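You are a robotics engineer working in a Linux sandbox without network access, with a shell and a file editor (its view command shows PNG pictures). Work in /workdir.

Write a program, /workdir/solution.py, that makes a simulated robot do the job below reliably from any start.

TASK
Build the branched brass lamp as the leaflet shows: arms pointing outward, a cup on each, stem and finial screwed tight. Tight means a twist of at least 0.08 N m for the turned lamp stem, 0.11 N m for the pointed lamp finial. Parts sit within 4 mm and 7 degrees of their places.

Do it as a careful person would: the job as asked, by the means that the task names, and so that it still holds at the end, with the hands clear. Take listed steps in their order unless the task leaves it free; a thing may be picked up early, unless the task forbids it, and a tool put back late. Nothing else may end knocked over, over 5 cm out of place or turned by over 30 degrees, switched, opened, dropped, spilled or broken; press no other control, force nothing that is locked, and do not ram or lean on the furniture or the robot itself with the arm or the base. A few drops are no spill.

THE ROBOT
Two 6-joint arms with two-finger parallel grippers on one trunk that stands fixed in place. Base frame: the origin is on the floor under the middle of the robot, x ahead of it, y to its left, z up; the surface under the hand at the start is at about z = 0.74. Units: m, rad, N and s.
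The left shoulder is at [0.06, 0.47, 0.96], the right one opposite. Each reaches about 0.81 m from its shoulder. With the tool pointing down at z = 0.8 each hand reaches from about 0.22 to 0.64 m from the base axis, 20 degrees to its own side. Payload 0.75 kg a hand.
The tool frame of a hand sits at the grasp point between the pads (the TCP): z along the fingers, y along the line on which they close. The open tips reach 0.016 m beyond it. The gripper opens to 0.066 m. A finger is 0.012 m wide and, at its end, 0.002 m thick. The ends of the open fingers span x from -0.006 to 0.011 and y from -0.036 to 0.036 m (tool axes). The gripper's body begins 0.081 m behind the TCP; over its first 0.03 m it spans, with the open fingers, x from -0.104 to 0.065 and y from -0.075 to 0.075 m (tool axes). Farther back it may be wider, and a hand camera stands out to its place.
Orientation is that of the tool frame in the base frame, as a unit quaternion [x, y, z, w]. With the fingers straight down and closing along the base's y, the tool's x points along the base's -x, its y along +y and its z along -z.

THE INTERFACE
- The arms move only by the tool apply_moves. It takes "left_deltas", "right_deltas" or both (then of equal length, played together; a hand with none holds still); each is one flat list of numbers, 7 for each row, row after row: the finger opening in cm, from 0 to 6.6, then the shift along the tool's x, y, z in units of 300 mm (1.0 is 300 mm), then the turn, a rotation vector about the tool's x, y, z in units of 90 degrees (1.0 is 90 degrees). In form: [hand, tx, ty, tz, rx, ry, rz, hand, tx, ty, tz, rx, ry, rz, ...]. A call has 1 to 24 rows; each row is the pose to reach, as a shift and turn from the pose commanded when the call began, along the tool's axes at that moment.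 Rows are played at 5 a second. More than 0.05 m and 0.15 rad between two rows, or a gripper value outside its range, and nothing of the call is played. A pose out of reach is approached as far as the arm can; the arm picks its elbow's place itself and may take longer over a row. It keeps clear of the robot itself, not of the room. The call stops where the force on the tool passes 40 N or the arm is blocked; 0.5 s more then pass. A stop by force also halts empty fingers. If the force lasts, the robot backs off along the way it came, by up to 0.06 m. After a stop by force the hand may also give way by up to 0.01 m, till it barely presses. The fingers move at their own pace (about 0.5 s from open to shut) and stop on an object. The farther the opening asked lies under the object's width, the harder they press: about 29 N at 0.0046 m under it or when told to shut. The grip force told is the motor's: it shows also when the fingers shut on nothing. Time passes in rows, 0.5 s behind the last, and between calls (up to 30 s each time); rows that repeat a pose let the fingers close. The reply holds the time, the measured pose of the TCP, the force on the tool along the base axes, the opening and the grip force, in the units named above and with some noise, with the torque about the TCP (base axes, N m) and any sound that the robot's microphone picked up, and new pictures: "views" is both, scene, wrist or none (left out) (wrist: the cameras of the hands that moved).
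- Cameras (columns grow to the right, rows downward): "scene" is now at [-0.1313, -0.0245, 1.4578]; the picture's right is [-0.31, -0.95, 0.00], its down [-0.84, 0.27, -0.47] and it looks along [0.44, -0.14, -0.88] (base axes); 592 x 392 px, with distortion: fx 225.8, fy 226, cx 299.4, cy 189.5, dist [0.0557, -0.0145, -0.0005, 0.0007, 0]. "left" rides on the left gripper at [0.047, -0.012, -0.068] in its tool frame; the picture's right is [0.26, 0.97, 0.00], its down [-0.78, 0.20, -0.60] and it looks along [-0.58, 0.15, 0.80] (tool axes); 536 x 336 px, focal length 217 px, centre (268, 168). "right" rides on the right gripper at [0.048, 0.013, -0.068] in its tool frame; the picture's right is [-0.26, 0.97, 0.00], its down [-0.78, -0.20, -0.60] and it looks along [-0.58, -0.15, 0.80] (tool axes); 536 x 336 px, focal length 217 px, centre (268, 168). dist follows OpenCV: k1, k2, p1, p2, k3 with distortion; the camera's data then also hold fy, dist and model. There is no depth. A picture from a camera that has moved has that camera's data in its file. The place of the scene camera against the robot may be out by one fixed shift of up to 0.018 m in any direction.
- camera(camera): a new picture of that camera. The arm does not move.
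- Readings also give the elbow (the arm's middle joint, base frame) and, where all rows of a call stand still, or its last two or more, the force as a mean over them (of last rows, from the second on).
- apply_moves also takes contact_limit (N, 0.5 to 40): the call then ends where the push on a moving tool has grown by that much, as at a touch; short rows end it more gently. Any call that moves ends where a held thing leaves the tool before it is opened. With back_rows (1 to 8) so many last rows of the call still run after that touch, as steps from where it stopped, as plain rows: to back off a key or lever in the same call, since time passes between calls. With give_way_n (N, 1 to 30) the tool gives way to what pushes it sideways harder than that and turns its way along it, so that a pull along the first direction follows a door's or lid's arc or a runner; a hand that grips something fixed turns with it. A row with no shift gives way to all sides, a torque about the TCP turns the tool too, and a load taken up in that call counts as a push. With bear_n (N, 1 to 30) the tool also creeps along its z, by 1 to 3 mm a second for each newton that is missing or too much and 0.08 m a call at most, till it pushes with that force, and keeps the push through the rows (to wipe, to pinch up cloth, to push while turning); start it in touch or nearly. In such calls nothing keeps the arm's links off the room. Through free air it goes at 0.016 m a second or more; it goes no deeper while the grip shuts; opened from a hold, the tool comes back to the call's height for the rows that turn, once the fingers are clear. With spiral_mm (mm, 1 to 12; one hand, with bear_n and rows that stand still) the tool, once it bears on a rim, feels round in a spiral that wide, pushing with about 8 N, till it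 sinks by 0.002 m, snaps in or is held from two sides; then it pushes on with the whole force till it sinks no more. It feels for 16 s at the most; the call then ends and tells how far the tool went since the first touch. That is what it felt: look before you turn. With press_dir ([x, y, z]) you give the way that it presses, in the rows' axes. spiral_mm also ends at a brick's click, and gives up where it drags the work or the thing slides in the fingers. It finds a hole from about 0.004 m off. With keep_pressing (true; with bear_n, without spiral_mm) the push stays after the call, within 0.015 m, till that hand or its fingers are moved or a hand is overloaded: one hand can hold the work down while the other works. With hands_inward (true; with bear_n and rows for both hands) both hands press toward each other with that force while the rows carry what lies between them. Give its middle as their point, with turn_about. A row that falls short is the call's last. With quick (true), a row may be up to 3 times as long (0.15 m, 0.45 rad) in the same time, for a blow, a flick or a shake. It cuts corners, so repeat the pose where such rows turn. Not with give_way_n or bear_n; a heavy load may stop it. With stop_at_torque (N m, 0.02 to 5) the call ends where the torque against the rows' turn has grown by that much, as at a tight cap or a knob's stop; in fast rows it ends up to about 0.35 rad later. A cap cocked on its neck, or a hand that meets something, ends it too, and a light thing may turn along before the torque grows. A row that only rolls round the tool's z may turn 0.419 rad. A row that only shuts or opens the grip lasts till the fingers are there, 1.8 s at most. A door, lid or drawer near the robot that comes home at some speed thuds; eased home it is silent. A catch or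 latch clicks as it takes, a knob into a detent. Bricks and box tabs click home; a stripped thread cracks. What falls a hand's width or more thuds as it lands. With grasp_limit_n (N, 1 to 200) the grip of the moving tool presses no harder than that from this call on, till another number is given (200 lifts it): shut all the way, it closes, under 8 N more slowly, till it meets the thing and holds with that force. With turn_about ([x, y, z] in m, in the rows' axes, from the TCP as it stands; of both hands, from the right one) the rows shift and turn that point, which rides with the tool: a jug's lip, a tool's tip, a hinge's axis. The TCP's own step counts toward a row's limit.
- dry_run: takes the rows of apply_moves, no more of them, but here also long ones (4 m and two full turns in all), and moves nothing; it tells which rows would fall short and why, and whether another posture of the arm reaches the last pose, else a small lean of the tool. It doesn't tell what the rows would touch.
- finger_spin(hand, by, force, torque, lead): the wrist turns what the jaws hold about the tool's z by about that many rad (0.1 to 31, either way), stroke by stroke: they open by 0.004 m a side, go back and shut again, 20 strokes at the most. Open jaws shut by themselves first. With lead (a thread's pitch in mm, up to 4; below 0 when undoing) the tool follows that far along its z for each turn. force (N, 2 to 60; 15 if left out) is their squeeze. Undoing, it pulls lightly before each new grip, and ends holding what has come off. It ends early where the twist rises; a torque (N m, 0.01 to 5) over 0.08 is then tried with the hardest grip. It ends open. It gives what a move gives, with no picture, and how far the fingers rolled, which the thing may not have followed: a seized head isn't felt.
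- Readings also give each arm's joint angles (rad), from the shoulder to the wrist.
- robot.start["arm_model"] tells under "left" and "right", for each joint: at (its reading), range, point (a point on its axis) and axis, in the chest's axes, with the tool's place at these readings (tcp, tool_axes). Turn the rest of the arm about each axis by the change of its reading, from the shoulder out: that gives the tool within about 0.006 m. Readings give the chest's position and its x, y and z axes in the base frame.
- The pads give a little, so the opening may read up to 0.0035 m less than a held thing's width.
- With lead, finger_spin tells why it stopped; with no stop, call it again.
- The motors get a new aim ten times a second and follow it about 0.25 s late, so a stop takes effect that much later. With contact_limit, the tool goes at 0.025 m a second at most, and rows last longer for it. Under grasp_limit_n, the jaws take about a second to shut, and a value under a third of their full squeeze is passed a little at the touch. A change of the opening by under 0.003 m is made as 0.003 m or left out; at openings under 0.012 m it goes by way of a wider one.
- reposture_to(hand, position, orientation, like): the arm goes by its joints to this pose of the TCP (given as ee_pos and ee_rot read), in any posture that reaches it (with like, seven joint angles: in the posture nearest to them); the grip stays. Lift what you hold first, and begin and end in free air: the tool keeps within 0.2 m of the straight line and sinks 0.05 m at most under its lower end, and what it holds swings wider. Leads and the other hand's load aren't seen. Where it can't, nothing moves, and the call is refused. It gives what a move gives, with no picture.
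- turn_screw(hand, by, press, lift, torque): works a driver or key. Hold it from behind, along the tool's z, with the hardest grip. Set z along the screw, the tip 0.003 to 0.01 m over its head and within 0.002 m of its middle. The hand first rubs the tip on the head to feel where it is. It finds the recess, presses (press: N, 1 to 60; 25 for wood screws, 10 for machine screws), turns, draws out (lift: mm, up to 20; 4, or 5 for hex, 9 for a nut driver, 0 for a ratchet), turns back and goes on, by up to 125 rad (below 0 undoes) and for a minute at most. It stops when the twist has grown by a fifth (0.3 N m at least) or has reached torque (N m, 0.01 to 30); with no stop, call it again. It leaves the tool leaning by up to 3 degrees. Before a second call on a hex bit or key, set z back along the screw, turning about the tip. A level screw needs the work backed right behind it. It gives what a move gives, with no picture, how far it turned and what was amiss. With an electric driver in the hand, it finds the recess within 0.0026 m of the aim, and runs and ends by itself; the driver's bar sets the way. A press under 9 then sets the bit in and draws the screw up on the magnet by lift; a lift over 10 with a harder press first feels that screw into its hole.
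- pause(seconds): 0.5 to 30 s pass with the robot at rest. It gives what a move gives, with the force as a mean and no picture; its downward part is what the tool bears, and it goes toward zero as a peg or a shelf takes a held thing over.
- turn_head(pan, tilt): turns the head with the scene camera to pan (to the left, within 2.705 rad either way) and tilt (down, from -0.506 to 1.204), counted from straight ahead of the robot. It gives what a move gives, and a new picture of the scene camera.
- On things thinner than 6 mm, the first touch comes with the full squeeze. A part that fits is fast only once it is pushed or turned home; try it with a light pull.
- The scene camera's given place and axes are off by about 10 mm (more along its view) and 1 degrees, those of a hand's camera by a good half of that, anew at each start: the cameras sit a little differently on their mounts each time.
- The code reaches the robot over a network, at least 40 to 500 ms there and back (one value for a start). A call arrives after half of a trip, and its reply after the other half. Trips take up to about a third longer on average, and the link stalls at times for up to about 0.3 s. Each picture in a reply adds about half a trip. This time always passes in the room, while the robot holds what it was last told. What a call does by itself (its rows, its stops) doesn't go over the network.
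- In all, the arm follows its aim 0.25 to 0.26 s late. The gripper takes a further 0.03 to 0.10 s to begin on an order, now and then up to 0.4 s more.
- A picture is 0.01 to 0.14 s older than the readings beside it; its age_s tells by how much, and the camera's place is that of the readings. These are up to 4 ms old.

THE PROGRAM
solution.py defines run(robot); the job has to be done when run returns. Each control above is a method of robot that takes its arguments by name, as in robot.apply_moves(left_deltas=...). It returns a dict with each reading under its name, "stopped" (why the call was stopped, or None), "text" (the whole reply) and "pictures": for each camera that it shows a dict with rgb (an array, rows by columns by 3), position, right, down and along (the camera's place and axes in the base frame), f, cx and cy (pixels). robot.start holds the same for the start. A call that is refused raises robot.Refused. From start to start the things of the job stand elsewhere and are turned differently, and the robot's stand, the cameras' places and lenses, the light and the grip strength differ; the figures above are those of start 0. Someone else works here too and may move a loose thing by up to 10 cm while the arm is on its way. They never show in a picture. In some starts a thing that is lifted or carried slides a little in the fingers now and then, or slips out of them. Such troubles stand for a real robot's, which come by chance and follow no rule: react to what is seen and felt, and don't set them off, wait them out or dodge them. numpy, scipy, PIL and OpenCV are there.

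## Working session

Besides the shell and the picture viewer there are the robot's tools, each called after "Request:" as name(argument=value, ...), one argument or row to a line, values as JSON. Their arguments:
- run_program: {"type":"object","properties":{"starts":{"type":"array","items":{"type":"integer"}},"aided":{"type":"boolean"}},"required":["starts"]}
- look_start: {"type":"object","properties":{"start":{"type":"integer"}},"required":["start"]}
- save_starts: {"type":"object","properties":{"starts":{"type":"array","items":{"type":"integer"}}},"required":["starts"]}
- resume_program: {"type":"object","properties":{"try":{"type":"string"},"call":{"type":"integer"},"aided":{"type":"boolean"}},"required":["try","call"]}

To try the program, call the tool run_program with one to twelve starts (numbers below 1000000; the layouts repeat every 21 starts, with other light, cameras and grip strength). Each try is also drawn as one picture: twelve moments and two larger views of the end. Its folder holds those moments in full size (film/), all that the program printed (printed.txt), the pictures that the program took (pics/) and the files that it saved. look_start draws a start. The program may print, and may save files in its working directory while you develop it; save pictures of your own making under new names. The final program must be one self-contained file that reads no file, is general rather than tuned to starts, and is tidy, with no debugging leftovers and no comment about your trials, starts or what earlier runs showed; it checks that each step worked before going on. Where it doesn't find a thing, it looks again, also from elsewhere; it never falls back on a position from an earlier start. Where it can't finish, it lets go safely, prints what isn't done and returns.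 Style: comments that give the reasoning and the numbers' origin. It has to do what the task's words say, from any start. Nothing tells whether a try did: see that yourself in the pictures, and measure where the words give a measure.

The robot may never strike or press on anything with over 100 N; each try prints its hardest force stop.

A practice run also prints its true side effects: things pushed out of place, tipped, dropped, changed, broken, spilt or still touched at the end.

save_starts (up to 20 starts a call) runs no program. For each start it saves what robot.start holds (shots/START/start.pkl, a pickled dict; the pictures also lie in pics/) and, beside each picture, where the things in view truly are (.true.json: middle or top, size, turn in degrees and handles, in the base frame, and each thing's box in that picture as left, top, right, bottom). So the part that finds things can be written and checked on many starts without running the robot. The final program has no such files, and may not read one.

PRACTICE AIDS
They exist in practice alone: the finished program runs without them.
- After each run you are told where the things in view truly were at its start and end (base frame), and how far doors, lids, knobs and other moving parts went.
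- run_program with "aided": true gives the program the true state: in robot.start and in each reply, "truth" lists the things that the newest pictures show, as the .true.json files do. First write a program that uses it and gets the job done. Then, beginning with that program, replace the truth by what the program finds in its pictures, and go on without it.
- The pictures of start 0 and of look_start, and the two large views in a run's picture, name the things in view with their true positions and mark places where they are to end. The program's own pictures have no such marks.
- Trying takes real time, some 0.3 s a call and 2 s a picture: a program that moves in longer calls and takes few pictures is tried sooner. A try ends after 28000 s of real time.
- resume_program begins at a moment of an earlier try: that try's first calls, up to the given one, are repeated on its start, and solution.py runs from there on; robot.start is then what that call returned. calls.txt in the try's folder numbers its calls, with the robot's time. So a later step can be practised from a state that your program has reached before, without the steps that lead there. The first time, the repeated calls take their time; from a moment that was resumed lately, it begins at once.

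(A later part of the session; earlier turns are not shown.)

```bash
cd /workdir/dev; wc -l p*.py; cat p7_job.py
```

```text
   138 p1_geom.py
   203 p2_arm.py
   167 p3_shape.py
   498 p4_see.py
    85 p5_room.py
   148 p6_part.py
   699 p7_job.py
  1938 total


# ----------------------------------------------------------------------------
# The job
# ----------------------------------------------------------------------------

# Upright hands reach 0.58 m from their shoulders, so only near the robot's middle can both work on the lamp.
# With a socket toward the left shoulder, no arm hangs over the robot's platform or needs a roll that the wrist lacks.
SITE = upright([0.282, 0.012, TABLE], 130 * DEG)
PLATFORM_EDGE, PLATFORM_TOP = 0.19, 0.83
PARK = {"left": hand_pose([0.32, 0.38, 1.02], -20 * DEG), "right": hand_pose([0.32, -0.38, 1.02], 20 * DEG)}
PAYLOAD = 6.5  # N, a little under a hand's 0.75 kg
THREAD_PITCH = 1.25 * MM
ROWS = np.arange(-0.45, 0.4, 0.2)  # where the table is searched; each look takes in 0.2 m to all sides
LIFT = 28 * MM  # clears the longest peg of the trays


def yaw_of(T):
    return bearing(T[:3, 0])


def off(T, goal):
    """How far a thing on the table stands from its goal, and by how much it is turned."""
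    return np.hypot(*(T - goal)[:2, 3]), abs(wrap(yaw_of(T) - yaw_of(goal)))


class Job:
    def __init__(self, robot):
        self.link = Link(robot)
        self.left, self.right = self.arms = Arm(self.link, "left"), Arm(self.link, "right")
        standing_or_lying = (0, 0, 0), (0, 90, 0)
        self.foot = Part("foot", FOOT, FOOT_GRIPS)
        self.stem = Part("stem", STEM, STEM_GRIPS, STEM_WAISTS, self.foot, pose(UP * HUB_TOP), 11, 7.5, standing_or_lying, tight=0.08)
        self.dish = Part("dish", DISH, DISH_GRIPS, [], self.stem, pose(UP * SHOULDER_HEIGHT), 33, 29.5, [(0, 0, 0)])
        # The finial's thread begins 8 mm over its seat, so it can sink no farther than that.
        self.finial = Part("finial", FINIAL, FINIAL_GRIPS, FINIAL_WAISTS, self.stem, pose(UP * (SHOULDER_HEIGHT + DISH_HEIGHT)),
                           11, 9.8, standing_or_lying, tight=0.11)
        # The socket that a leaning hand reaches best is filled last, so that it is free for setting a fallen arm upright.
        # An arm stands on tenon and bar, pitched by 16 degrees, or lies on its side; let go askew, it tips onto its side.
        rests = (0, 16, 0), (90, 0, 0), (-90, 0, 0), (150, 0, 0), (-150, 0, 0)
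        self.branches = [Part(f"arm {k + 1}", ARM, ARM_GRIPS, ARM_WAISTS, self.foot, upright(SOCKET_RADIUS * heading(a) + UP * HUB_TOP, a),
                              19, 15.5, rests) for k, a in enumerate(np.array([120, 0, 240]) * DEG)]
        self.cups = [Part(f"cup {k + 1}", CUP, CUP_GRIPS, CUP_WAISTS, branch, pose(PIN), 10, 6.5, [(0, 0, 0), (0, 63, 0), (0, 90, 0)])
                     for k, branch in enumerate(self.branches)]
        self.parts = [self.stem, *self.branches, *self.cups, self.dish, self.finial]  # in the leaflet's order
        self.arm_tray, self.stem_tray = Part("arm tray", ARM_TRAY, tray_grips(98)), Part("stem tray", STEM_TRAY, tray_grips(-83))
        self.trays = {self.stem_tray: self.right, self.arm_tray: self.left}  # each lies on the side of this hand
        for part, tray, place, yaw in (  # where the kit's trays hold their parts (mm)
                *[(part, self.arm_tray, (4, y, 27), 0) for part, y in zip(self.branches, (55, 0, -55))],
                *[(part, self.arm_tray, (-60, y, 5), 0) for part, y in zip(self.cups, (62, 0, -62))],
                (self.stem, self.stem_tray, (58, 40, 5), 0), (self.finial, self.stem_tray, (58, -40, 5), 0),
                (self.dish, self.stem_tray, (-42, 0, 5), np.pi)):
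            part.slot = tray, upright(np.array(place) * MM, yaw)
        self.scene = Scene(self.arms, [*self.trays, self.foot, *self.parts])
        self.leaflet, self.homes, self.done = 0.6, {}, []

    # -- getting about --------------------------------------------------------

    def held_by(self, arm):
        return next((thing for thing in self.scene.things if thing.parent is arm), None)

    def cloud(self, *but):
        """Besides the things there are the robot's platform and the leaflet, which leans back by about 25 degrees."""
        y, s = np.reshape(np.meshgrid(np.arange(-0.7, 0.5, 0.015), np.arange(0, 0.2, 0.015)), (2, -1))
        return np.concatenate([np.c_[PLATFORM_EDGE - s, y, PLATFORM_TOP + 0 * s], np.c_[PLATFORM_EDGE + 0 * s, y, PLATFORM_TOP - s],
                               np.c_[self.leaflet + 0.55 * s, y, TABLE + 1.4 * s],
                               *[carry(thing.pose, thing.shape.cloud) for thing in self.scene.known() if thing not in but]])

    def room(self, arm):
        held = self.held_by(arm)
        return Room(self.cloud(held), arm.width, held)

    def travel(self, arm, goal):
        """One hand works at a time: near the other one, the robot leaves out moves."""
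        self.park(self.left if arm is self.right else self.right)
        arm.move(*best_route(arm, goal, self.room(arm)))

    def rise(self, arm, height):
        arm.move(drawn_in(arm, raised(arm.pose, height)), step=12 * MM)

    def park(self, arm):
        if np.linalg.norm(arm.pose[:3, 3] - PARK[arm.side][:3, 3]) > 0.03:
            arm.move(*best_route(arm, PARK[arm.side], self.room(arm)))

    def nearest_arm(self, place):
        return min(self.arms, key=lambda arm: np.linalg.norm(SHOULDER[arm.side] - place))

    # -- looking --------------------------------------------------------------

    def lamp(self):
        """The parts that stand fast enough to serve as landmarks."""
        return [self.foot] + [part for part in self.done if part.shape in (STEM, ARM)]

    def look(self, arm, *things):
        """Takes a picture, and gives those of the things that it shows where they were expected."""
        picture = self.scene.picture(arm)
        return [thing for thing in things if self.scene.check(arm, picture, thing)]

    def sees(self, arm, thing):
        """How well a new picture shows the thing, at most a little moved. What it rests on is looked at first."""
        picture = self.scene.picture(arm)
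        if thing.rides_on(self.foot):
            for doubt in (0, 6):
                self.scene.loosen(self.foot, spread(doubt, 0, 0, doubt))
                if [other for other in self.lamp() if other is not thing and self.scene.check(arm, picture, other)]:
                    break
        elif thing.parent:
            self.scene.check(arm, picture, thing.parent)
        leeway = spread(3, 1.5, 3, 3) if thing in self.parts else standing(3, 3)
        return self.scene.check(arm, picture, thing, (0 * leeway, leeway))

    def view(self, arm, target, distance, yaw):
        """Looks along yaw, with the target in the middle of the picture's half that the fingers leave free."""
        room = self.room(arm)
        for distance in distance + np.arange(0, 0.16, 0.03):
            for aside, lean in [(aside * DEG, lean * DEG) for aside in (0, 20, -20) for lean in (10, 20, 30, 40)] + [(0, 40 * DEG)]:
                T = hand_pose([0, 0, 0], yaw + aside + SENSE[arm.side] * 15 * DEG, lean)  # the cameras squint outward by 15 degrees
                T[:3, 3] = target - carry(T @ arm.mount, distance * unit(np.array([0, -0.33, 1])))
                if arm.reaches(T):
                    break
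            if room.at(drawn_in(arm, T)) > 22 * MM:
                break
        self.travel(arm, drawn_in(arm, T))

    def hunt(self, arm, picture, thing, near):
        """Seeks the foot or a tray within 0.22 m. Trays lie within 48 degrees of straight; the foot is the same every 120."""
        xs, ys = (c + np.arange(-0.22, 0.221, 10 * MM) for c in near[:2])
        yaws = np.arange(-48, 49, 8) * DEG
        if thing is self.foot:
            yaws = yaw_of(thing.pose if thing.known else SITE) + np.arange(-60, 60, 15) * DEG
        poses = np.tile([upright(UP * TABLE, yaw) for yaw in yaws], (len(xs) * len(ys), 1, 1, 1))
        poses[:, :, :2, 3] = np.reshape(np.meshgrid(xs, ys), (2, -1)).T[:, None]
        return self.scene.hunt(arm, picture, thing, poses.reshape(-1, 4, 4))

    def find(self, arm, thing, near=None):
        """Looks for the foot or a tray from one side after another."""
        near = thing.place if near is None else near
        outward = bearing(near - SHOULDER[arm.side])
        for yaw, more in ((outward / 3, 0), (outward, 0.03), (0, 0.1), (outward + 0.7, 0), (outward - 0.7, 0), (outward, 0.12)):
            self.view(arm, np.r_[near[:2], TABLE], 0.24 + thing.shape.radius + more, yaw)
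            picture = self.scene.picture(arm)
            if thing.known and self.scene.check(arm, picture, thing) or self.hunt(arm, picture, thing, near):
                return
        raise Trouble(f"the {thing.name} can't be found")

    def lose(self, part):
        """Notes that the part isn't where it was thought to be; nor then is what it carried."""
        for each in [each for each in reversed(self.parts) if each.known and (each is part or each.rides_on(part))]:
            each.last = each.pose
            each.parent, each.local, each.misses = None, None, 0
            if each in self.done:
                self.done.remove(each)

    def search(self, part):
        """Looks for a lost part round where it was last known, then all over the table, nearest places first."""
        near = np.r_[part.last[:2, 3], TABLE]
        places = [np.array([x, y, TABLE]) for x, ys in ((0.22, (-0.2, 0, 0.2)), (0.36, ROWS), (0.52, ROWS)) for y in ys]
        for middle in [near, *sorted(places, key=lambda place: np.linalg.norm(place - near))] * 2:
            try:
                found = self.sightings(part, middle)
                spot = np.r_[carry(found[0][1], part.shape.middle)[:2], TABLE]
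                if 0.45 < found[0][0] < 0.85 and np.linalg.norm(spot - middle) > 40 * MM:
                    found = self.sightings(part, spot)[:2] + found[:1]  # at the pictures' edge its place shows, but not how it lies
                if any(merit > 0.5 and self.confirm(part, T) for merit, T in found[:3]):
                    return
            except Trouble as trouble:
                self.lose(part)
                self.recover(trouble)
        raise Impasse(f"the {part.name} can't be found")

    def outlooks(self, arm, place, apart):
        """Three directions in which to look at a place. Close to the platform they run along its edge or toward it."""
        yaw = bearing(place - SHOULDER[arm.side])
        if place[0] < PLATFORM_EDGE + PLATFORM_TOP - place[2] - 15 * MM:
            yaw, apart = np.sign(place[1] if abs(place[1]) > 0.18 else yaw) * 115 * DEG, 0.55
        return yaw - apart, yaw + apart, yaw

    def sightings(self, part, middle):
        """Looks at this spot from three sides, and gives the part's likeliest poses with their merits, best first.
        The true pose has a merit of 0.75 to 1, and one that merely lies on other brass about 0.45."""
        arm = self.nearest_arm(middle)
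        views = [self.take_stock(arm, middle, yaw) for yaw in sorted(self.outlooks(arm, middle, 0.8))]
        # It may as well have stayed put, or have fallen onto its seat or back into its place in the tray.
        guesses = [part.last, part.slot[0].pose @ part.slot[1]]
        guesses += [part.goal, raised(part.goal, 0.7 * part.caught)] if part.base.known else []
        guesses += strewn_poses(views, part.shape, middle, self.leaflet, 10)  # the leaflet shows brass too
        return sorted((judged(views, part.shape, T) for T in guesses), key=lambda found: -found[0])

    def take_stock(self, arm, middle, yaw):
        """A view of the middle, with the known things near there checked; what fell may have knocked loose ones aside."""
        self.view(arm, middle, 0.25, yaw)
        picture = self.scene.picture(arm)
        for thing in self.scene.known():
            apart = np.linalg.norm((thing.place - middle)[:2])
            knocked = [spread(0, 0, 0, 0)] + [spread(7, 1, 3, 5)] * (thing in self.parts and thing not in self.done)
            if apart < 0.2 and not self.scene.check(arm, picture, thing, knocked) and thing not in self.parts and apart < 0.12:
                self.hunt(arm, picture, thing, thing.place)
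        return View(picture, arm.pose @ arm.mount, self.scene.around(arm))

    def confirm(self, part, T):
        """Whether closer pictures from two sides show the part at T, resting on something."""
        middle = carry(T, part.shape.middle)
        twins = [carry(other.pose, other.shape.middle) for other in self.scene.known() if other.shape is part.shape]
        if middle[0] > self.leaflet or any(np.linalg.norm(twin - middle) < 8 * MM for twin in twins):
            return False
        under = next((tray for tray in self.trays if (abs(carry(inverse(tray.pose), middle)) < tray.shape.high)[:2].all()), None)
        if part.base.known and np.linalg.norm((T - part.goal)[:2, 3]) < 8 * MM:
            under = part.base
        self.scene.put(part, under, T, spread(3, 3, 5, 5))
        arm, seen = self.nearest_arm(middle), 0
        for yaw in self.outlooks(arm, middle, 0.6):
            self.view(arm, middle, 0.17, yaw)
            seen += self.sees(arm, part) >= MATCHED["brass"]  # a wrong turn of the same part may match faintly
            points = carry(part.pose, part.shape.cloud)
            afloat = min(abs(points[:, 2].min() - TABLE), cKDTree(self.cloud(part)).query(points)[0].min())
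            if seen >= 2 and afloat < 5 * MM:
                return True
        part.parent = part.local = None
        return False

    def survey(self, tray):
        """The fingers show how the camera sits, and the foot, seen from three sides, shows the arm's errors.
        The hand's tray lies about 0.22 m beside the foot."""
        arm = self.trays[tray]
        self.travel(arm, PARK[arm.side])
        self.scene.picture(arm, calibrate=True)
        self.find(arm, self.foot, None if self.foot.known else np.array([0.48, -0.1, TABLE]))
        outward = bearing(self.foot.place - SHOULDER[arm.side])
        for yaw, distance in ((outward - SENSE[arm.side] * 0.7, 0.27), (outward, 0.23)):
            self.view(arm, self.foot.place + 30 * MM * UP, distance, yaw)
            if not self.look(arm, self.foot):
                self.find(arm, self.foot)
        self.find(arm, tray, self.foot.place + [0.02, -SENSE[arm.side] * 0.22, 0])
        packed = [part for part in self.parts if part.slot[0] is tray]
        for part in packed:
            self.scene.put(part, tray, tray.pose @ part.slot[1], spread(2, 0.5, 1, 2))
        self.view(arm, tray.place, 0.27, SENSE[arm.side] * 30 * DEG)
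        if len(self.look(arm, tray, *packed)) < 2:
            raise Trouble(f"the {tray.name} doesn't look the same from nearer")
        self.homes[tray] = tray.pose
        self.leaflet = 20 * MM + max(carry(home, each.shape.cloud)[:, 0].max() for each, home in self.homes.items())
        return True

    # -- planning -------------------------------------------------------------
< truncated lines 254-414 >
...urn built and off(self.foot.pose, SITE)[0] == distance

    def in_reach(self, tray_pose, margin):
        """Whether the left hand could lift the arms out with the tray at this pose, and `margin` farther off."""
        away = pose(unit((tray_pose[:3, 3] - SHOULDER["left"]) * [1, 1, 0]) * margin)
        return all(self.left.reaches(raised(away @ tray_pose @ part.slot[1] @ part.grips[0].hand, LIFT + 17 * MM))
                   for part in self.branches)

    def fetch_tray(self):
        """An arm goes best into its socket from an upright hand. Where that doesn't reach, the tray is drawn nearer."""
        if self.in_reach(self.arm_tray.pose, 0):
            return True
        x, y = self.arm_tray.place[:2]
        goals = (upright([max(min(x, 0.47), x - 0.25 * by), y + by, TABLE], 3 * DEG) for by in np.arange(0.02, 0.35, 0.01))
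        goal = next((T for T in goals if self.in_reach(T, 12 * MM)), None)
        if goal is None or not self.slide(self.arm_tray, goal):
            raise Trouble("the arms can't be brought within reach")

    def make_room(self, part):
        """For a part that no hand can take. Brings its tray 60 mm toward a place that the tray's hand reaches well,
        or takes the lamp 0.11 m aside if that is close by. Tells whether anything was moved."""
        if part.parent in self.trays:
            tray = part.parent
            way = np.array([0.41, -SENSE[self.trays[tray].side] * 0.3, TABLE]) - tray.place
            return np.linalg.norm(way) > 30 * MM and self.slide(tray, pose(unit(way) * 60 * MM) @ tray.pose)
        away = self.foot.place - carry(part.pose, part.shape.middle)
        return part.parent is None and np.linalg.norm(away) < 0.13 and self.slide(
            self.foot, pose([0, np.sign(away[1]) * 0.11, 0]) @ self.foot.pose)

    def return_tray(self, tray):
        """Puts a tray back; it stops 12 mm to the outside and beyond, to keep clear of the lamp's foot."""
        home = self.homes[tray]
        distance, turned_by = off(tray.pose, home)
        if distance < 32 * MM and turned_by < 18 * DEG:
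            return True
        if not self.slide(tray, pose([np.clip(0.505 - home[0, 3], 0, 0.012), -SENSE[self.trays[tray].side] * 0.012, 0]) @ home):
            raise Trouble(f"no hand can put the {tray.name} back")

    # -- putting parts together -----------------------------------------------

    def pick(self, part):
        for _ in range(4):
            plan = self.plan(part, self.takings(part, part.pose, self.ways(part)))
            if plan or not self.make_room(part):
                break
        if not plan:
            self.lose(part)
            raise Trouble(f"no hand can take the {part.name} as it lies")
        arm, grip, hand = plan[1:4]
        try:
            self.grasp(arm, part, grip, hand)
        except Trouble:
            self.lose(part)  # the fingers may have moved it, or it lies otherwise than it seemed to
            raise
        # The pads centre the part between them, and square one that has flat sides.
        local, under, start = inverse(arm.pose) @ part.pose, part.parent, arm.pose[2, 3]
        if grip.flat is not None:
            closing = local[1, :3] * np.sign(local[1, :3] @ grip.flat)
            local = local @ pose(grip.anchor, turn(np.cross(grip.flat, closing))) @ pose(-grip.anchor)
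        local[1, 3] -= carry(local, grip.anchor)[1]
        self.scene.put(part, arm, arm.pose @ local, spread(0, 0, 0, 0))
        self.scene.loosen(part, part.play(1.5, 3, 0.25, 2.5 if grip.flat is None else 0.4) * (1 if grip.seats else 4))
        arm.move(raised(arm.pose, LIFT), step=5 * MM)
        if arm.pose[2, 3] < start + 0.4 * LIFT:
            arm.relax()
            self.scene.put(part, under, part.pose, spread(2, 2, 3, 3))
            part.misses = 0
            raise Trouble(f"the {part.name} doesn't come up")
        self.look_at_held(part)

    def look_at_held(self, part, *others):
        """A held part may slide at any time, so its pose in the hand is found afresh in each picture.
        Gives those of the others that the picture shows too."""
        arm = part.parent
        picture = self.scene.picture(arm)
        if arm.width < 2 * MM:
            raise Trouble(f"the {part.name} has slipped out of the fingers")
        skew = 0.3 if part.grip.flat is None else 0.05
        leeways = part.play(0.5, 1.5, 0.03, skew), part.play(4, 9, 0.3, 5 * skew), part.play(9, 22, 0.6, 11 * skew)
        if not self.scene.check(arm, picture, part, leeways):
            self.scene.loosen(part, leeways[1])
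            part.misses += 1
            raise Trouble(f"the {part.name} isn't seen in the hand")
        return [thing for thing in others if self.scene.check(arm, picture, thing)]

    def deliver(self, part):
        """Brings the held part where its grip allows, lets go and looks where it has come to rest."""
        arm = part.parent
        plan = self.plan(part, [(0, arm, part.grip, inverse(part.local))])
        if not plan:
            raise Trouble(f"there is no place for the {part.name} as it is held")
        end, seat = plan[4:]
        if seat is None:
            self.travel(arm, drawn_in(arm, raised(end @ inverse(part.local), 25 * MM)))
            arm.settle(raised(end @ inverse(part.local), 1 * MM), within=3 * MM, tries=2)
            self.scene.put(part, None, part.pose, spread(3, 2, 4, 4))
        else:
            part.target = seat
            self.insert(part, inverse(part.goal) @ end)
            # Let go, a part that has no thread drops the rest of the way.
            self.scene.put(part, part.base, part.pose if part.tight else raised(part.pose, -part.astray[2]), spread(1.5, 3, 2, 3))
        part.target, part.misses = part.seat, 0
        self.let_go(arm, part.grip.opening)
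        self.expect(arm, part)

    def insert(self, part, spin):
        """Lines the held part up over its seat, turned by `spin`, and lowers it."""
        def over(height):
            return raised(part.goal @ spin, height) @ inverse(part.local)

        # The held part hides its seat, so the lamp is first looked at from beside, if it can be on the camera's side.
        arm, high = part.parent, over(part.entry + 30 * MM)
        aside, room = high[:3, 1] * SENSE[arm.side] * (part.shape.radius + 20 * MM), self.room(arm)
        stands = [drawn_in(arm, pose(shift) @ high) for shift in (aside, -aside, UP * 20 * MM)]
        self.travel(arm, next((T for T in stands if room.at(T) > 8 * MM), stands[-1]))
        if self.foot not in self.look_at_held(part, *self.lamp()):
            self.find(arm, self.foot)
            if off(self.foot.pose, SITE)[0] > 20 * MM:
                raise Trouble("the lamp has been moved")
        self.travel(arm, drawn_in(arm, over(part.entry + 15 * MM)))
        self.look_at_held(part, *self.lamp())
        for k in range(7):
            # Should the pictures be a little wrong, later tries aim at points round the middle.
            aim = 0.8 * MM * heading((k + part.misses) * 135 * DEG) * (k > 1)
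            for _ in range(3):
                arm.settle(pose(aim) @ over(part.entry + 3 * MM), rise=9 * MM, within=0.7 * MM, tries=3)
                self.look_at_held(part, *self.lamp())
                if np.hypot(*(part.astray - aim)[:2]) < 0.9 * MM and part.askew < 1.8 * DEG:
                    break
            if self.lower(part, part.caught, 1.7 * MM, aim):
                self.lower(part, 2.5 * MM, 4 * MM, 0)
                # A part that jams less than about halfway down is askew, and might tip out when let go.
                if part.tight or part.astray[2] < 0.4 * part.caught + 2 * MM:
                    return
            arm.move(raised(arm.pose, max(8 * MM, part.entry + 3 * MM - part.astray[2])), step=3 * MM)
        part.misses += 1
        raise Trouble(f"the {part.name} doesn't go onto its seat")

    def lower(self, part, height, step, aim):
        """Lowers the held part to a height over its seat, and tells whether it got there. Friction alone reads up to 4 N
        and holds the hand back by up to 4 mm; more of either, or a part that swings in the fingers, means that it is blocked."""
        arm, meant, askew = part.parent, part.astray[2], part.askew
        free = np.clip(arm.push, 0, 4)
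        while part.astray[2] > height:
            arm.creep(np.r_[0.7 * (aim - part.astray)[:2], -step])
            self.look_at_held(part, *self.lamp())
            meant = min(meant - step, part.astray[2])
            if arm.push > free + 6 or part.astray[2] > meant + 6 * MM or part.askew > askew + 3 * DEG:
                break
        return part.astray[2] <= height

    def screw(self, part):
        """Turns the part in strokes of nearly a whole turn, each from a fresh, centred grip."""
        def wound_back():
            T = hand_pose(carry(part.pose, grip.hand[:3, 3]), 0)
            return T @ pose(axes=turn_z(-2.8 - SENSE[arm.side] * arm.joints_for(T)[5]))

        grip = part.grips[0]
        arm = self.right if self.right.reaches(raised(part.pose @ grip.hand, 15 * MM), bend=0.3) else self.left
        self.travel(arm, drawn_in(arm, raised(wound_back(), 30 * MM)))
        stiff, first = False, part.astray[2]
        for stroke in range(16):
            self.close_on(arm, part, grip, wound_back)
            start = arm.reading[5]
            # A quick stroke overruns its stop and rolls the part toward the pads' edge, so tightening takes a new grip.
            tight = stiff and self.tighten(arm, part)
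            stiff = not stiff and arm.roll(5.3, 0.225, THREAD_PITCH, stop_at_torque=0.1)
            turned_by = abs(arm.reading[5] - start)
            arm.grip(OPEN)
            arm.roll(-turned_by, 0.4)
            self.scene.loosen(part, spread(0.3, 1, 0.5, 0))
            self.scene.loosen(self.foot, spread(1.5, 0, 0, 5 if stiff or tight else 1))
            self.expect(arm, part)
            if tight and part.seated():
                return self.rise(arm, 45 * MM)
            if tight or stroke == 3 and part.astray[2] > max(first - 1.5 * MM, 3 * MM):
                break
        part.misses += 1
        raise Trouble(f"the {part.name} stays {part.astray[2] / MM:.1f} mm over its seat, {'tight' if tight else 'loose'}")

    def tighten(self, arm, part):
        """Turns slowly, and tells whether the twist beyond the wrist's friction passed the task's figure by 0.07 N m.
        From about 0.3 N m the pads slip or the foot turns along, which keeps the thread from being overdone."""
        if not arm.roll(0.6, 0.04, stop_at_torque=part.tight + 0.07):
            return False
        # After a stop the wrist springs back, which may undo a little, so the last turn ends without one.
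        for _ in range(7):
            arm.roll(0.05, 0.03)
            if arm.twist > part.tight + 0.2:
                break
        return True

    def mount(self, part):
        """Does what comes next for this part, as things now stand. Tells whether it is fitted."""
        if part.base in self.parts and part.base not in self.done:
            self.mount(part.base)
        elif not part.known:
            self.search(part)
        elif part.seated(part.entry + 2 * MM if part.tight else 3 * MM) and not part.misses:
            if part.tight:
                self.screw(part)
            self.done.append(part)
        elif self.place_foot():
            if part.parent not in self.arms:
                self.pick(part)
            self.deliver(part)
        return part in self.done

    def review(self):
        """Looks the lamp over from both sides. A part counts as fitted if a picture shows it, or what it carries, in its seat."""
        unsure = list(self.done)
        for arm in (self.right, self.left):
            for aside in (0.7, -0.7) if unsure else ():
                self.view(arm, self.foot.place + 0.11 * UP, 0.2, bearing(self.foot.place - SHOULDER[arm.side]) + aside)
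                for part in unsure:
                    self.scene.loosen(part, spread(1, 1.5, 1.5, 1.5))
                seen = self.look(arm, self.foot, *self.done)
                fitted = [part for part in self.done if part in seen and part.seated()]
                unsure = [part for part in unsure if not any(each is part or each.rides_on(part) for each in fitted)]
        for part in unsure:
            self.lose(part)
        return True

    # -- the whole job --------------------------------------------------------

    def recover(self, trouble):
        """After trouble: a hand that has lost its part, or gripped amiss, lets go; then it backs off upward."""
        print("Trouble:", trouble)
        self.scene.unsettle()
        for arm in self.arms:
            part = self.held_by(arm)
            if part:
                part.target = part.seat
                if arm.width > 2 * MM:
                    self.rise(arm, 20 * MM)
                    continue
                self.lose(part)
            if arm.opening < OPEN or self.room(arm).at(arm.pose) < 15 * MM:
                self.let_go(arm, min(OPEN, arm.width + 12 * MM))

    def persist(self, step, *arguments, rounds=16):
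        """Repeats a step until it tells that its aim is reached."""
        trouble = None
        for _ in range(rounds):
            try:
                if trouble:
                    self.recover(trouble)
                trouble = None
                if step(*arguments):
                    return
            except Trouble as new:
                trouble = new
        raise Impasse(trouble or "the work doesn't get on")

    def build(self):
        for tray in self.trays:
            self.persist(self.survey, tray, rounds=4)
        self.persist(self.fetch_tray, rounds=8)
        self.persist(self.place_foot, rounds=8)
        for _ in range(3):
            for part in self.parts:
                if part not in self.done:
                    self.persist(self.mount, part)
            for tray in self.trays:
                self.persist(self.return_tray, tray, rounds=8)
            self.persist(self.review, rounds=3)
            if len(self.done) == len(self.parts):
                return
        raise Impasse("the lamp doesn't look finished")

    def withdraw(self):
        """Lays down what a hand still holds, and parks both hands."""
        for arm in self.arms:
            part = self.held_by(arm)
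            if part:
                part.misses = 2
                self.deliver(part)
            self.park(arm)
        return True

    def run(self):
        try:
            self.build()
        except Impasse as impasse:
            print(f"Given up, because {impasse}.")
        try:
            self.persist(self.withdraw, rounds=4)
        except Impasse as impasse:
            print(f"The hands aren't clear, because {impasse}.")
        missing = [part.name for part in self.parts if part not in self.done]
        print("Not fitted: " + ", ".join(missing) if missing else "The lamp is built.")


def run(robot):
    Job(robot).run()
```

```bash
cd /workdir/dev; cat ov.py; cat sum.sh; cat ev.sh; cat dbg.py; ls ../runs/041_start26 | head
```

```text
from lib import *
# ov.py run cols size|0 idx...
def load(run):
    r,_,s=str(run).partition(":"); return pickle.load(open(glob.glob(f"/workdir/runs/{int(r):03d}_start{s or chr(42)}/dbg.pkl")[0],"rb"))
SH={'foot':FOOT,'stem':STEM,'dish':DISH,'finial':FINIAL,'arm':ARM,'cup':CUP,'arm tray':ARM_TRAY,'stem tray':STEM_TRAY}
def picture_of(D,i):
    p=D['pics'][i]; pic=Picture(D['log'][p['call']-1][2]['pictures'][p['side']]); pic.free=~pic.covered([(fingers_shape(p['width']),inverse(p['mount']))],4); return pic,p
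if __name__=='__main__':
    D=load(sys.argv[1]); size=float(sys.argv[3]); ims=[]; idx=[int(a) for a in sys.argv[4:]]
    for i in idx:
        pic,p=picture_of(D,i); items=list({n:(SH[n.rstrip(' 123')],T) for n,T,ok in p['items']}.values()) or [(fingers_shape(p['width']),inverse(p['mount']))]
        ims.append(draw(pic,items,size if size>10 else None,scale=size))
    mont(ims,'/workdir/view/a.png',int(sys.argv[2]),1,labels=[str(i) for i in idx])
# sum.sh file from-pattern [to-pattern]: compact view
awk -v pat="$2" -v to="${3:-@@@}" 'on&&$0~to{exit} $0~pat{on=1} on' $1 | grep -v "NO m0.00" | sed 's/  */ /g; s/\[ /[/g; s/ \]/]/g' | awk '/^#[0-9]+ pic/{f=$0; sub(/.*F\[/,"",f); sub(/\].*/,"",f); gsub(/\.[0-9]/,"",f); printf "\n%s %s F%s", $1,$2,f; first=1; next} /^ (check|hunt)/{ if(first||$0~/ NO /){sub(/^ check/,""); sub(/ n[0-9]+ d\[[^]]*\]/,""); if($0~/SEAT/) sub(/ err\[[^]]*\]/,""); printf " |%s",$0}; first=0; next} {printf "\n%s",$0}' | cut -c1-130
# ev.sh rundir [from] [to]: events
awk -v pat="${2:-.}" -v to="${3:-@@@}" 'on&&$0~to{exit} $0~pat{on=1} on' $1/dbg.txt | sed 's/  */ /g; s/\[ /[/g; s/ \]/]/g; s/ cpu.*//' | awk '/^DROP/{printf "\n%s",$0; next} /^Trouble: slipped/{next} /^Trouble/{printf " !%s",substr($0,10,48); next} /^== .* (search|slide|screw|review|make_room)/{printf " %s%s",$3,$2; next} /^ plan/{ if($2=="none") printf " NONE"; else if($2!=1||$0~/to table/) {s=$0; sub(/.*-> /,"",s); sub(/open[0-9]* lean /,"",s); sub(/to seat.*/,"S",s); sub(/to table [^]]*\] /,"T ",s); sub(/to spare.*/,"spare",s); if($2!=1) printf " {%s}",s}; next} /apply_moves/{if($0!~/torque|twist/) printf " (%s)",substr($0,1,60)} END{print ""}'


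import pickle, time, traceback
np.set_printoptions(precision=1,suppress=True,linewidth=170)
_out=print; _F=open('dbg.txt','w')
def print(*a,**k):
    _out(*a,**k,file=_F,flush=True)
    if str(a[0]).startswith(('Trouble','Given','The ','Not fitted')) and str(a[-1])!='slipped': _out(f'#{len(LOG)}',' '.join(map(str,a))[:130])
LOG=[]; T0=time.process_time(); STATE={}
_call=Link.call
def _logcall(s,name,**k):
    o=_call(s,name,**k); LOG.append((name,k,o)); STATE['truth']=o.get('truth') or STATE.get('truth')
    ex=[l for l in o['text'].split('\n') if l and not l.startswith(('left','right','time','chest','head','picture','Pic'))]
    if o.get('stopped') or any('sound' in l or 'heard' in l or 'allow' in l or 'short' in l for l in ex): print(f'  #{len(LOG)} {name}',(o.get('stopped') or '')[:70],' | '.join(ex)[:200])
    return o
Link.call=_logcall
_Fit=Fit.__init__
def _fit(s,*a,**k): _Fit(s,*a,**k); STATE['fit']=s; STATE.setdefault('all',[]).append(s)
_best=best_fit
def best_fit(*a): STATE['fit']=_best(*a); return STATE['fit']
Fit.__init__=_fit
KEY={'foot':'foot','stem':'turned','dish':'dish','finial':'finial','arm':'curved','cup':'cup','arm tray':'arm tray','stem tray':'stem tray'}
def truth_of(t):
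    c=carry(t.pose,t.shape.middle); L=[x for x in STATE.get('truth') or [] if KEY[t.name.rstrip(' 123')] in x['name']]
    if not L: return ''
    x=min(L,key=lambda x:np.linalg.norm(c-x['centre'])); return f" err{(c-x['centre'])*1e3} tilt {x['tilt']}"+(f" yaw{wrap(bearing(t.pose[:3,0])/DEG-x['yaw']-90,120):.0f}" if t.shape is FOOT else '')
_pic=Scene.picture
def _picture(s,arm,calibrate=False):
    N=arm.mount; STATE['pics']=STATE.get('pics',[]); p=_pic(s,arm,calibrate)
    STATE['pics'].append(dict(call=len(LOG),side=arm.side,width=arm.width,mount=arm.mount,items=[],cam=arm.pose@arm.mount,known={t.name:t.pose for t in s.known()}))
    print(f"#{len(LOG)} pic{len(STATE['pics'])-1} {arm.side[0]} t{arm.link.reply['time']:.0f} at{arm.pose[:3,3]*1e3} w{arm.width*1e3:.1f} F{arm.link.reply[arm.side+'_ft_force']}",f"mount{untwist(inverse(N)@arm.mount)[:3]*1e3} {STATE['fit'].match:.2f}" if calibrate else '')
    return p
Scene.picture=_picture
def _after(s,arm,t,ok,T,tag):
    f=STATE['fit']; d=untwist(inverse(T)@f.T)*np.repeat([1e3,1/DEG],3) if T is not None else ''
    STATE['pics'][-1]['items'].append((t.name,f.T if tag=='check' or t.local is None else inverse(arm.pose@arm.mount)@t.pose,ok))
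    rel=''
    if ok and getattr(t,'base',None) and t.base.known and np.linalg.norm(t.place-t.goal[:3,3])<0.06:
        e=inverse(t.goal)@t.pose; rel=f" SEAT{t.goal[:3,:3].T@t.astray*1e3}{turn_of(e[:3,:3])/DEG if t.shape is ARM else e[:2,2]/DEG}"
    print(f"     {tag} {t.name} {'ok' if ok else 'NO'} m{f.match:.2f} n{f.count} d{d}{truth_of(t) if ok else ''}{rel}")
_check,_hunt=Scene.check,Scene.hunt
def check(s,arm,p,t,*a):
    T=s.expected(arm,t)[0]; ok=_check(s,arm,p,t,*a); _after(s,arm,t,ok,T,'check'); return ok
def hunt(s,arm,p,t,*a):
    STATE['all']=[]; ok=_hunt(s,arm,p,t,*a); STATE['fit']=max(STATE['all']+[STATE['fit']][:not STATE['all']],key=lambda f:f.match*f.count/(f.count+20)); _after(s,arm,t,ok,None,'hunt'); return ok
Scene.check,Scene.hunt=check,hunt
def traced(cls,name,show=False):
    f=getattr(cls,name)
    def g(s,*a,**k):
        if not show: print(f"== #{len(LOG)} {name}",*[x.name for x in a if isinstance(x,Thing)],f'cpu{time.process_time()-T0:.0f}')
        r=f(s,*a,**k)
        if show: print(f'   {name} ->',r)
        return r
    setattr(cls,name,g)
for n in ('survey','slide','pick','insert','screw','find','search','confirm','deliver','recover','review','lower','make_room'):
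    if hasattr(Job,n): traced(Job,n)
_tighten=Job.tighten
def tighten(s,arm,part):
    n=len(LOG); r=_tighten(s,arm,part); print('   tighten',r,[o[arm.side+'_wrist_torque'][2] for _,_,o in LOG[n:]]); return r
Job.tighten=tighten
_judged=judged
def judged(views,shape,T):
    m,U=_judged(views,shape,T); STATE.setdefault('judged',[]).append((m,U))
    if m>0.4: print(f'     judged {m:.2f} at{carry(U,shape.middle)*1e3} tilt{np.arccos(np.clip(U[2,2],-1,1))/DEG:.0f}')
    return m,U
_plan=Job.plan
def plan(s,part,takings):
    t=time.process_time(); r=_plan(s,part,takings)
    if r:
        c,arm,g,hand,end,seat=r; ln=lambda H:round(np.arccos(min(1,-H[2,2]))/DEG)
        print(f"   plan {len(takings)} -> {arm.side} cost{c:.0f} grip{part.grips.index(g) if g in part.grips else (g.anchor*1e3).round()} open{g.opening*1e3:.0f} lean {ln(part.pose@hand)}/{ln(end@hand)} to {'table' if seat is None else 'seat' if seat is part.seat else 'spare'} {end[:3,3]*1e3} tilt{np.arccos(np.clip(end[2,2],-1,1))/DEG:.0f} cpu{time.process_time()-t:.1f}")
    else: print('   plan none of',len(takings))
    return r
Job.plan=plan
def run(robot):
    job=Job(robot); STATE['job']=job
    try: globals().get('main',lambda j:j.run() if hasattr(j,'run') else j.build())(job)
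    except Exception: print(traceback.format_exc(limit=-3)[-700:]); _out(traceback.format_exc(limit=-1)[-200:])
    finally:
        print('offsets',job.left.offset/DEG,job.right.offset/DEG,'calls',len(LOG),'pics',len(STATE.get('pics',[])),f'cpu{time.process_time()-T0:.0f}')
        pickle.dump(dict(start=robot.start,log=LOG,pics=STATE.get('pics')),open('dbg.pkl','wb'))
calls.txt
dbg.pkl
dbg.txt
film
film.png
pics
printed.txt
solution.py
```

```bash
cd /workdir/dev; sed -n 252,416p p7_job.py
```

```text
            best = best_pose(arm, grip.hand, part.turns(T), LIFT + 15 * MM, Room(cloud, grip.opening), Room(firm, grip.opening))
            if best:
                cost += best[0] + grip.cost + 100 * part.failed.count(tuple(grip.anchor))
                found.append((cost, arm, grip, inverse(T) @ best[1] @ grip.hand))
        return found

    def ways(self, part):
        options = part.grips + [grip for waist in part.waists for grip in pinches(part.pose, *waist)]
        if part is self.foot and self.stem.parent is self.foot:
            options = LAMP_GRIPS if self.stem in self.done else []  # the stem covers the foot's stud
        return [(0, arm, grip) for arm in self.arms if self.held_by(arm) in (None, part) for grip in options]

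    def endings(self, part, takings, goal, rise):
        """Those of the takings that can bring the part to the goal: (cost, arm, grip, hand, the part's pose there)."""
        cloud, found = self.cloud(*[thing for thing in self.scene.things if thing is part or thing.rides_on(part)]), []
        for cost, arm, grip, hand in takings:
            best = best_pose(arm, hand, part.turns(goal), rise, Room(cloud, grip.opening))
            if best:
                found.append((cost + best[0], arm, grip, hand, best[1]))
        return found

    def free_seats(self, part):
        """The part's own seat first. An arm can also be set upright in another's socket, and taken from there."""
        return [part.seat] + [other.seat for other in self.branches if part in self.branches and other is not part and not any(
            each.known and np.linalg.norm(each.place - (self.foot.pose @ other.seat)[:3, 3]) < 15 * MM for each in self.branches)]

    def to_seat(self, part, takings):
        """The endings at free seats, each with its seat."""
        takings = [taking for taking in takings if taking[2].seats]
        return [(cost + 40 * (seat is not part.seat), *ending, seat) for seat in self.free_seats(part)
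                for cost, *ending in self.endings(part, takings, part.base.pose @ seat, part.entry + 12 * MM)]

    def to_table(self, part, takings):
        """The best ending on the table (seat None), counting what the next grip costs from there.
        Best is a pose from which that leads to a seat; next best one from which it can stand the part up."""
        ways, best = [(0, arm, grip, grip.hand) for arm in self.arms for grip in part.grips], None
        onward = [ending[:3] for ending in self.to_seat(part, ways)]
        for T in self.resting_poses(part, part.rests[0]):
            ways = [way for way in ways if way[1:3] not in [each[1:] for each in onward] and stance(T @ way[3]) < np.inf]
            onward += [(200, *ending[1:3]) for ending in self.endings(part, ways, T, 25 * MM)]
        for rest in part.rests:
            likely = sorted(takings, key=lambda taking: taking[0] + min(stance(T @ taking[3]) for T in part.turns(pose(axes=rest))))
            firsts = [cheapest(self.endings(part, likely[:12], T, 25 * MM)) for T in self.resting_poses(part, rest)]
            for first in sorted(filter(None, firsts), key=lambda first: first[0]):
                if not best or first[0] + min((way[0] for way in onward), default=0) < best[0]:
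                    then = cheapest([*self.takings(part, first[4], onward), [500]])
                    best = cheapest([best, (first[0] + then[0], *first[1:], None)])
        return best

    def plan(self, part, takings):
        """The best of the takings, as an ending with the seat that it leads to. Where none does so at a fair cost, the part
        is laid on the table, so that another grip, or the other hand, can take it on from there."""
        best = cheapest(self.to_seat(part, takings)) if part.misses < 2 else None
        return best if best and best[0] < 130 else cheapest([best, self.to_table(part, takings)])

    def resting_poses(self, part, rest):
        """The part's poses on free spots of the table, turned by `rest` and then by any yaw."""
        cloud = self.cloud(part)[:, :2]
        spots = [(x, y) for x in (0.29, 0.4) for y in both_ways(0, 0.15, 0.23, 0.32)
                 if np.linalg.norm(cloud - (x, y), axis=1).min() > part.shape.radius + 8 * MM]
        T = pose(np.r_[-rest[:2] @ part.shape.middle, -(part.shape.cloud @ rest[2]).min()], rest)
        return [upright([*spot, TABLE], yaw * DEG) @ T for spot in spots for yaw in ([0] if part.shape.round and rest[2, 2] == 1 else range(0, 360, 30))]

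    # -- taking hold ----------------------------------------------------------

    def grasp(self, arm, thing, grip, hand):
        """Closes the fingers on a thing, looking at it from ever closer."""
        self.travel(arm, drawn_in(arm, raised(thing.pose @ hand, 55 * MM)))
        self.scene.loosen(thing, spread(1.5, 0.5, 0.5, 2) if thing in self.parts else standing(1.5, 2))
        self.expect(arm, thing)
        arm.opening = grip.opening
        self.close_on(arm, thing, grip, lambda: thing.pose @ hand)

    def expect(self, arm, thing):
        """Makes sure that the thing is still there; if not, the hand backs off and it is looked for."""
        if self.sees(arm, thing):
            return
        self.rise(arm, 50 * MM)
        arm.grip(OPEN)
        if thing in self.parts:
            under = thing.parent
            while under in self.parts:
                under = under.parent
            if under:
                self.find(arm, under)
            self.lose(thing)
        else:
            self.find(arm, thing)
        raise Trouble(f"the {thing.name} wasn't where it was expected")

    def close_on(self, arm, thing, grip, aim):
        for _ in range(3):
            arm.settle(aim())
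            self.expect(arm, thing)
            miss = abs(untwist(inverse(aim()) @ arm.pose))
            if miss[1] < 1 * MM and miss[:3].max() < 2 * MM and miss[3:].max() < 1.5 * DEG:
                break
            if arm.blocked:
                arm.relax()
                break
        thing.grip = grip
        arm.grip(0)
        # The pads give, so the opening reads up to 3.5 mm less than the width.
        if not max(1.5 * MM, grip.width - 5 * MM) < arm.width < grip.width + 2.5 * MM:
            thing.failed.append(tuple(grip.anchor))
            raise Trouble(f"the fingers closed to {arm.width / MM:.1f} mm on the {thing.name}")
        thing.failed.clear()

    def let_go(self, arm, opening):
        arm.grip(opening)
        self.rise(arm, 45 * MM)
        if opening < OPEN:
            arm.grip(OPEN)

    # -- moving the foot and the trays ----------------------------------------

    def slide(self, thing, goal):
        """Takes the foot or a tray along the table, and looks where it has got to. Tells whether a hand could."""
        best = cheapest(self.endings(thing, self.takings(thing, thing.pose, self.ways(thing)), goal, 12 * MM))
        if not best:
            return False
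        _, arm, grip, hand, _ = best
        self.grasp(arm, thing, grip, hand)
        hand, route = inverse(thing.pose) @ arm.pose, [goal]
        try:
            if thing is self.foot:
                # It weighs about 10 N, too much for an outstretched arm. It is drawn out from between the trays,
                # then taken along in front of them with most of its weight borne, so that it doesn't lag.
                route.insert(0, upright([goal[0, 3] - 8 * MM, thing.place[1], TABLE], yaw_of(thing.pose)))
                arm.load = PAYLOAD / 2
                arm.move(route[0] @ hand, step=6 * MM)
                arm.load = PAYLOAD
            arm.move(*[T @ hand for T in route], step=8 * MM)
            arm.move(goal @ hand)  # friction makes the soft arm lag; a second move makes up for most of that
            arm.relax()
        finally:
            arm.load, now = 0, arm.pose @ inverse(hand)
            self.scene.put(thing, None, upright([*now[:2, 3], TABLE], yaw_of(now)), standing(6, 7))
        self.let_go(arm, grip.opening)
        self.find(arm, thing)
        return True

    def place_foot(self):
        """Brings the foot to the site. Once the stem is on it, tightening may have turned it by 15 degrees or so."""
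        built = self.stem.parent is self.foot
        if not built and off(self.foot.pose, SITE)[1] > FOOT.period / 2:
            turned_by = wrap(yaw_of(self.foot.pose) - yaw_of(SITE), FOOT.period)
            self.scene.put(self.foot, None, upright(self.foot.place, yaw_of(SITE) + turned_by), standing(3, 3))
        distance, turned_by = off(self.foot.pose, SITE)
        if distance < (20 if built else 9) * MM and turned_by < (40 if built else 15) * DEG:
            return True
        if not self.slide(self.foot, SITE) and not built:
            raise Trouble("no hand can take the foot")
        return built and off(self.foot.pose, SITE)[0] == distance

    def in_reach(self, tray_pose, margin):
        """Whether the left hand could lift the arms out with the tray at this pose, and `margin` farther off."""
        away = pose(unit((tray_pose[:3, 3] - SHOULDER["left"]) * [1, 1, 0]) * margin)
        return all(self.left.reaches(raised(away @ tray_pose @ part.slot[1] @ part.grips[0].hand, LIFT + 17 * MM))
                   for part in self.branches)

    def fetch_tray(self):
        """An arm goes best into its socket from an upright hand. Where that doesn't reach, the tray is drawn nearer."""
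        if self.in_reach(self.arm_tray.pose, 0):
            return True
```

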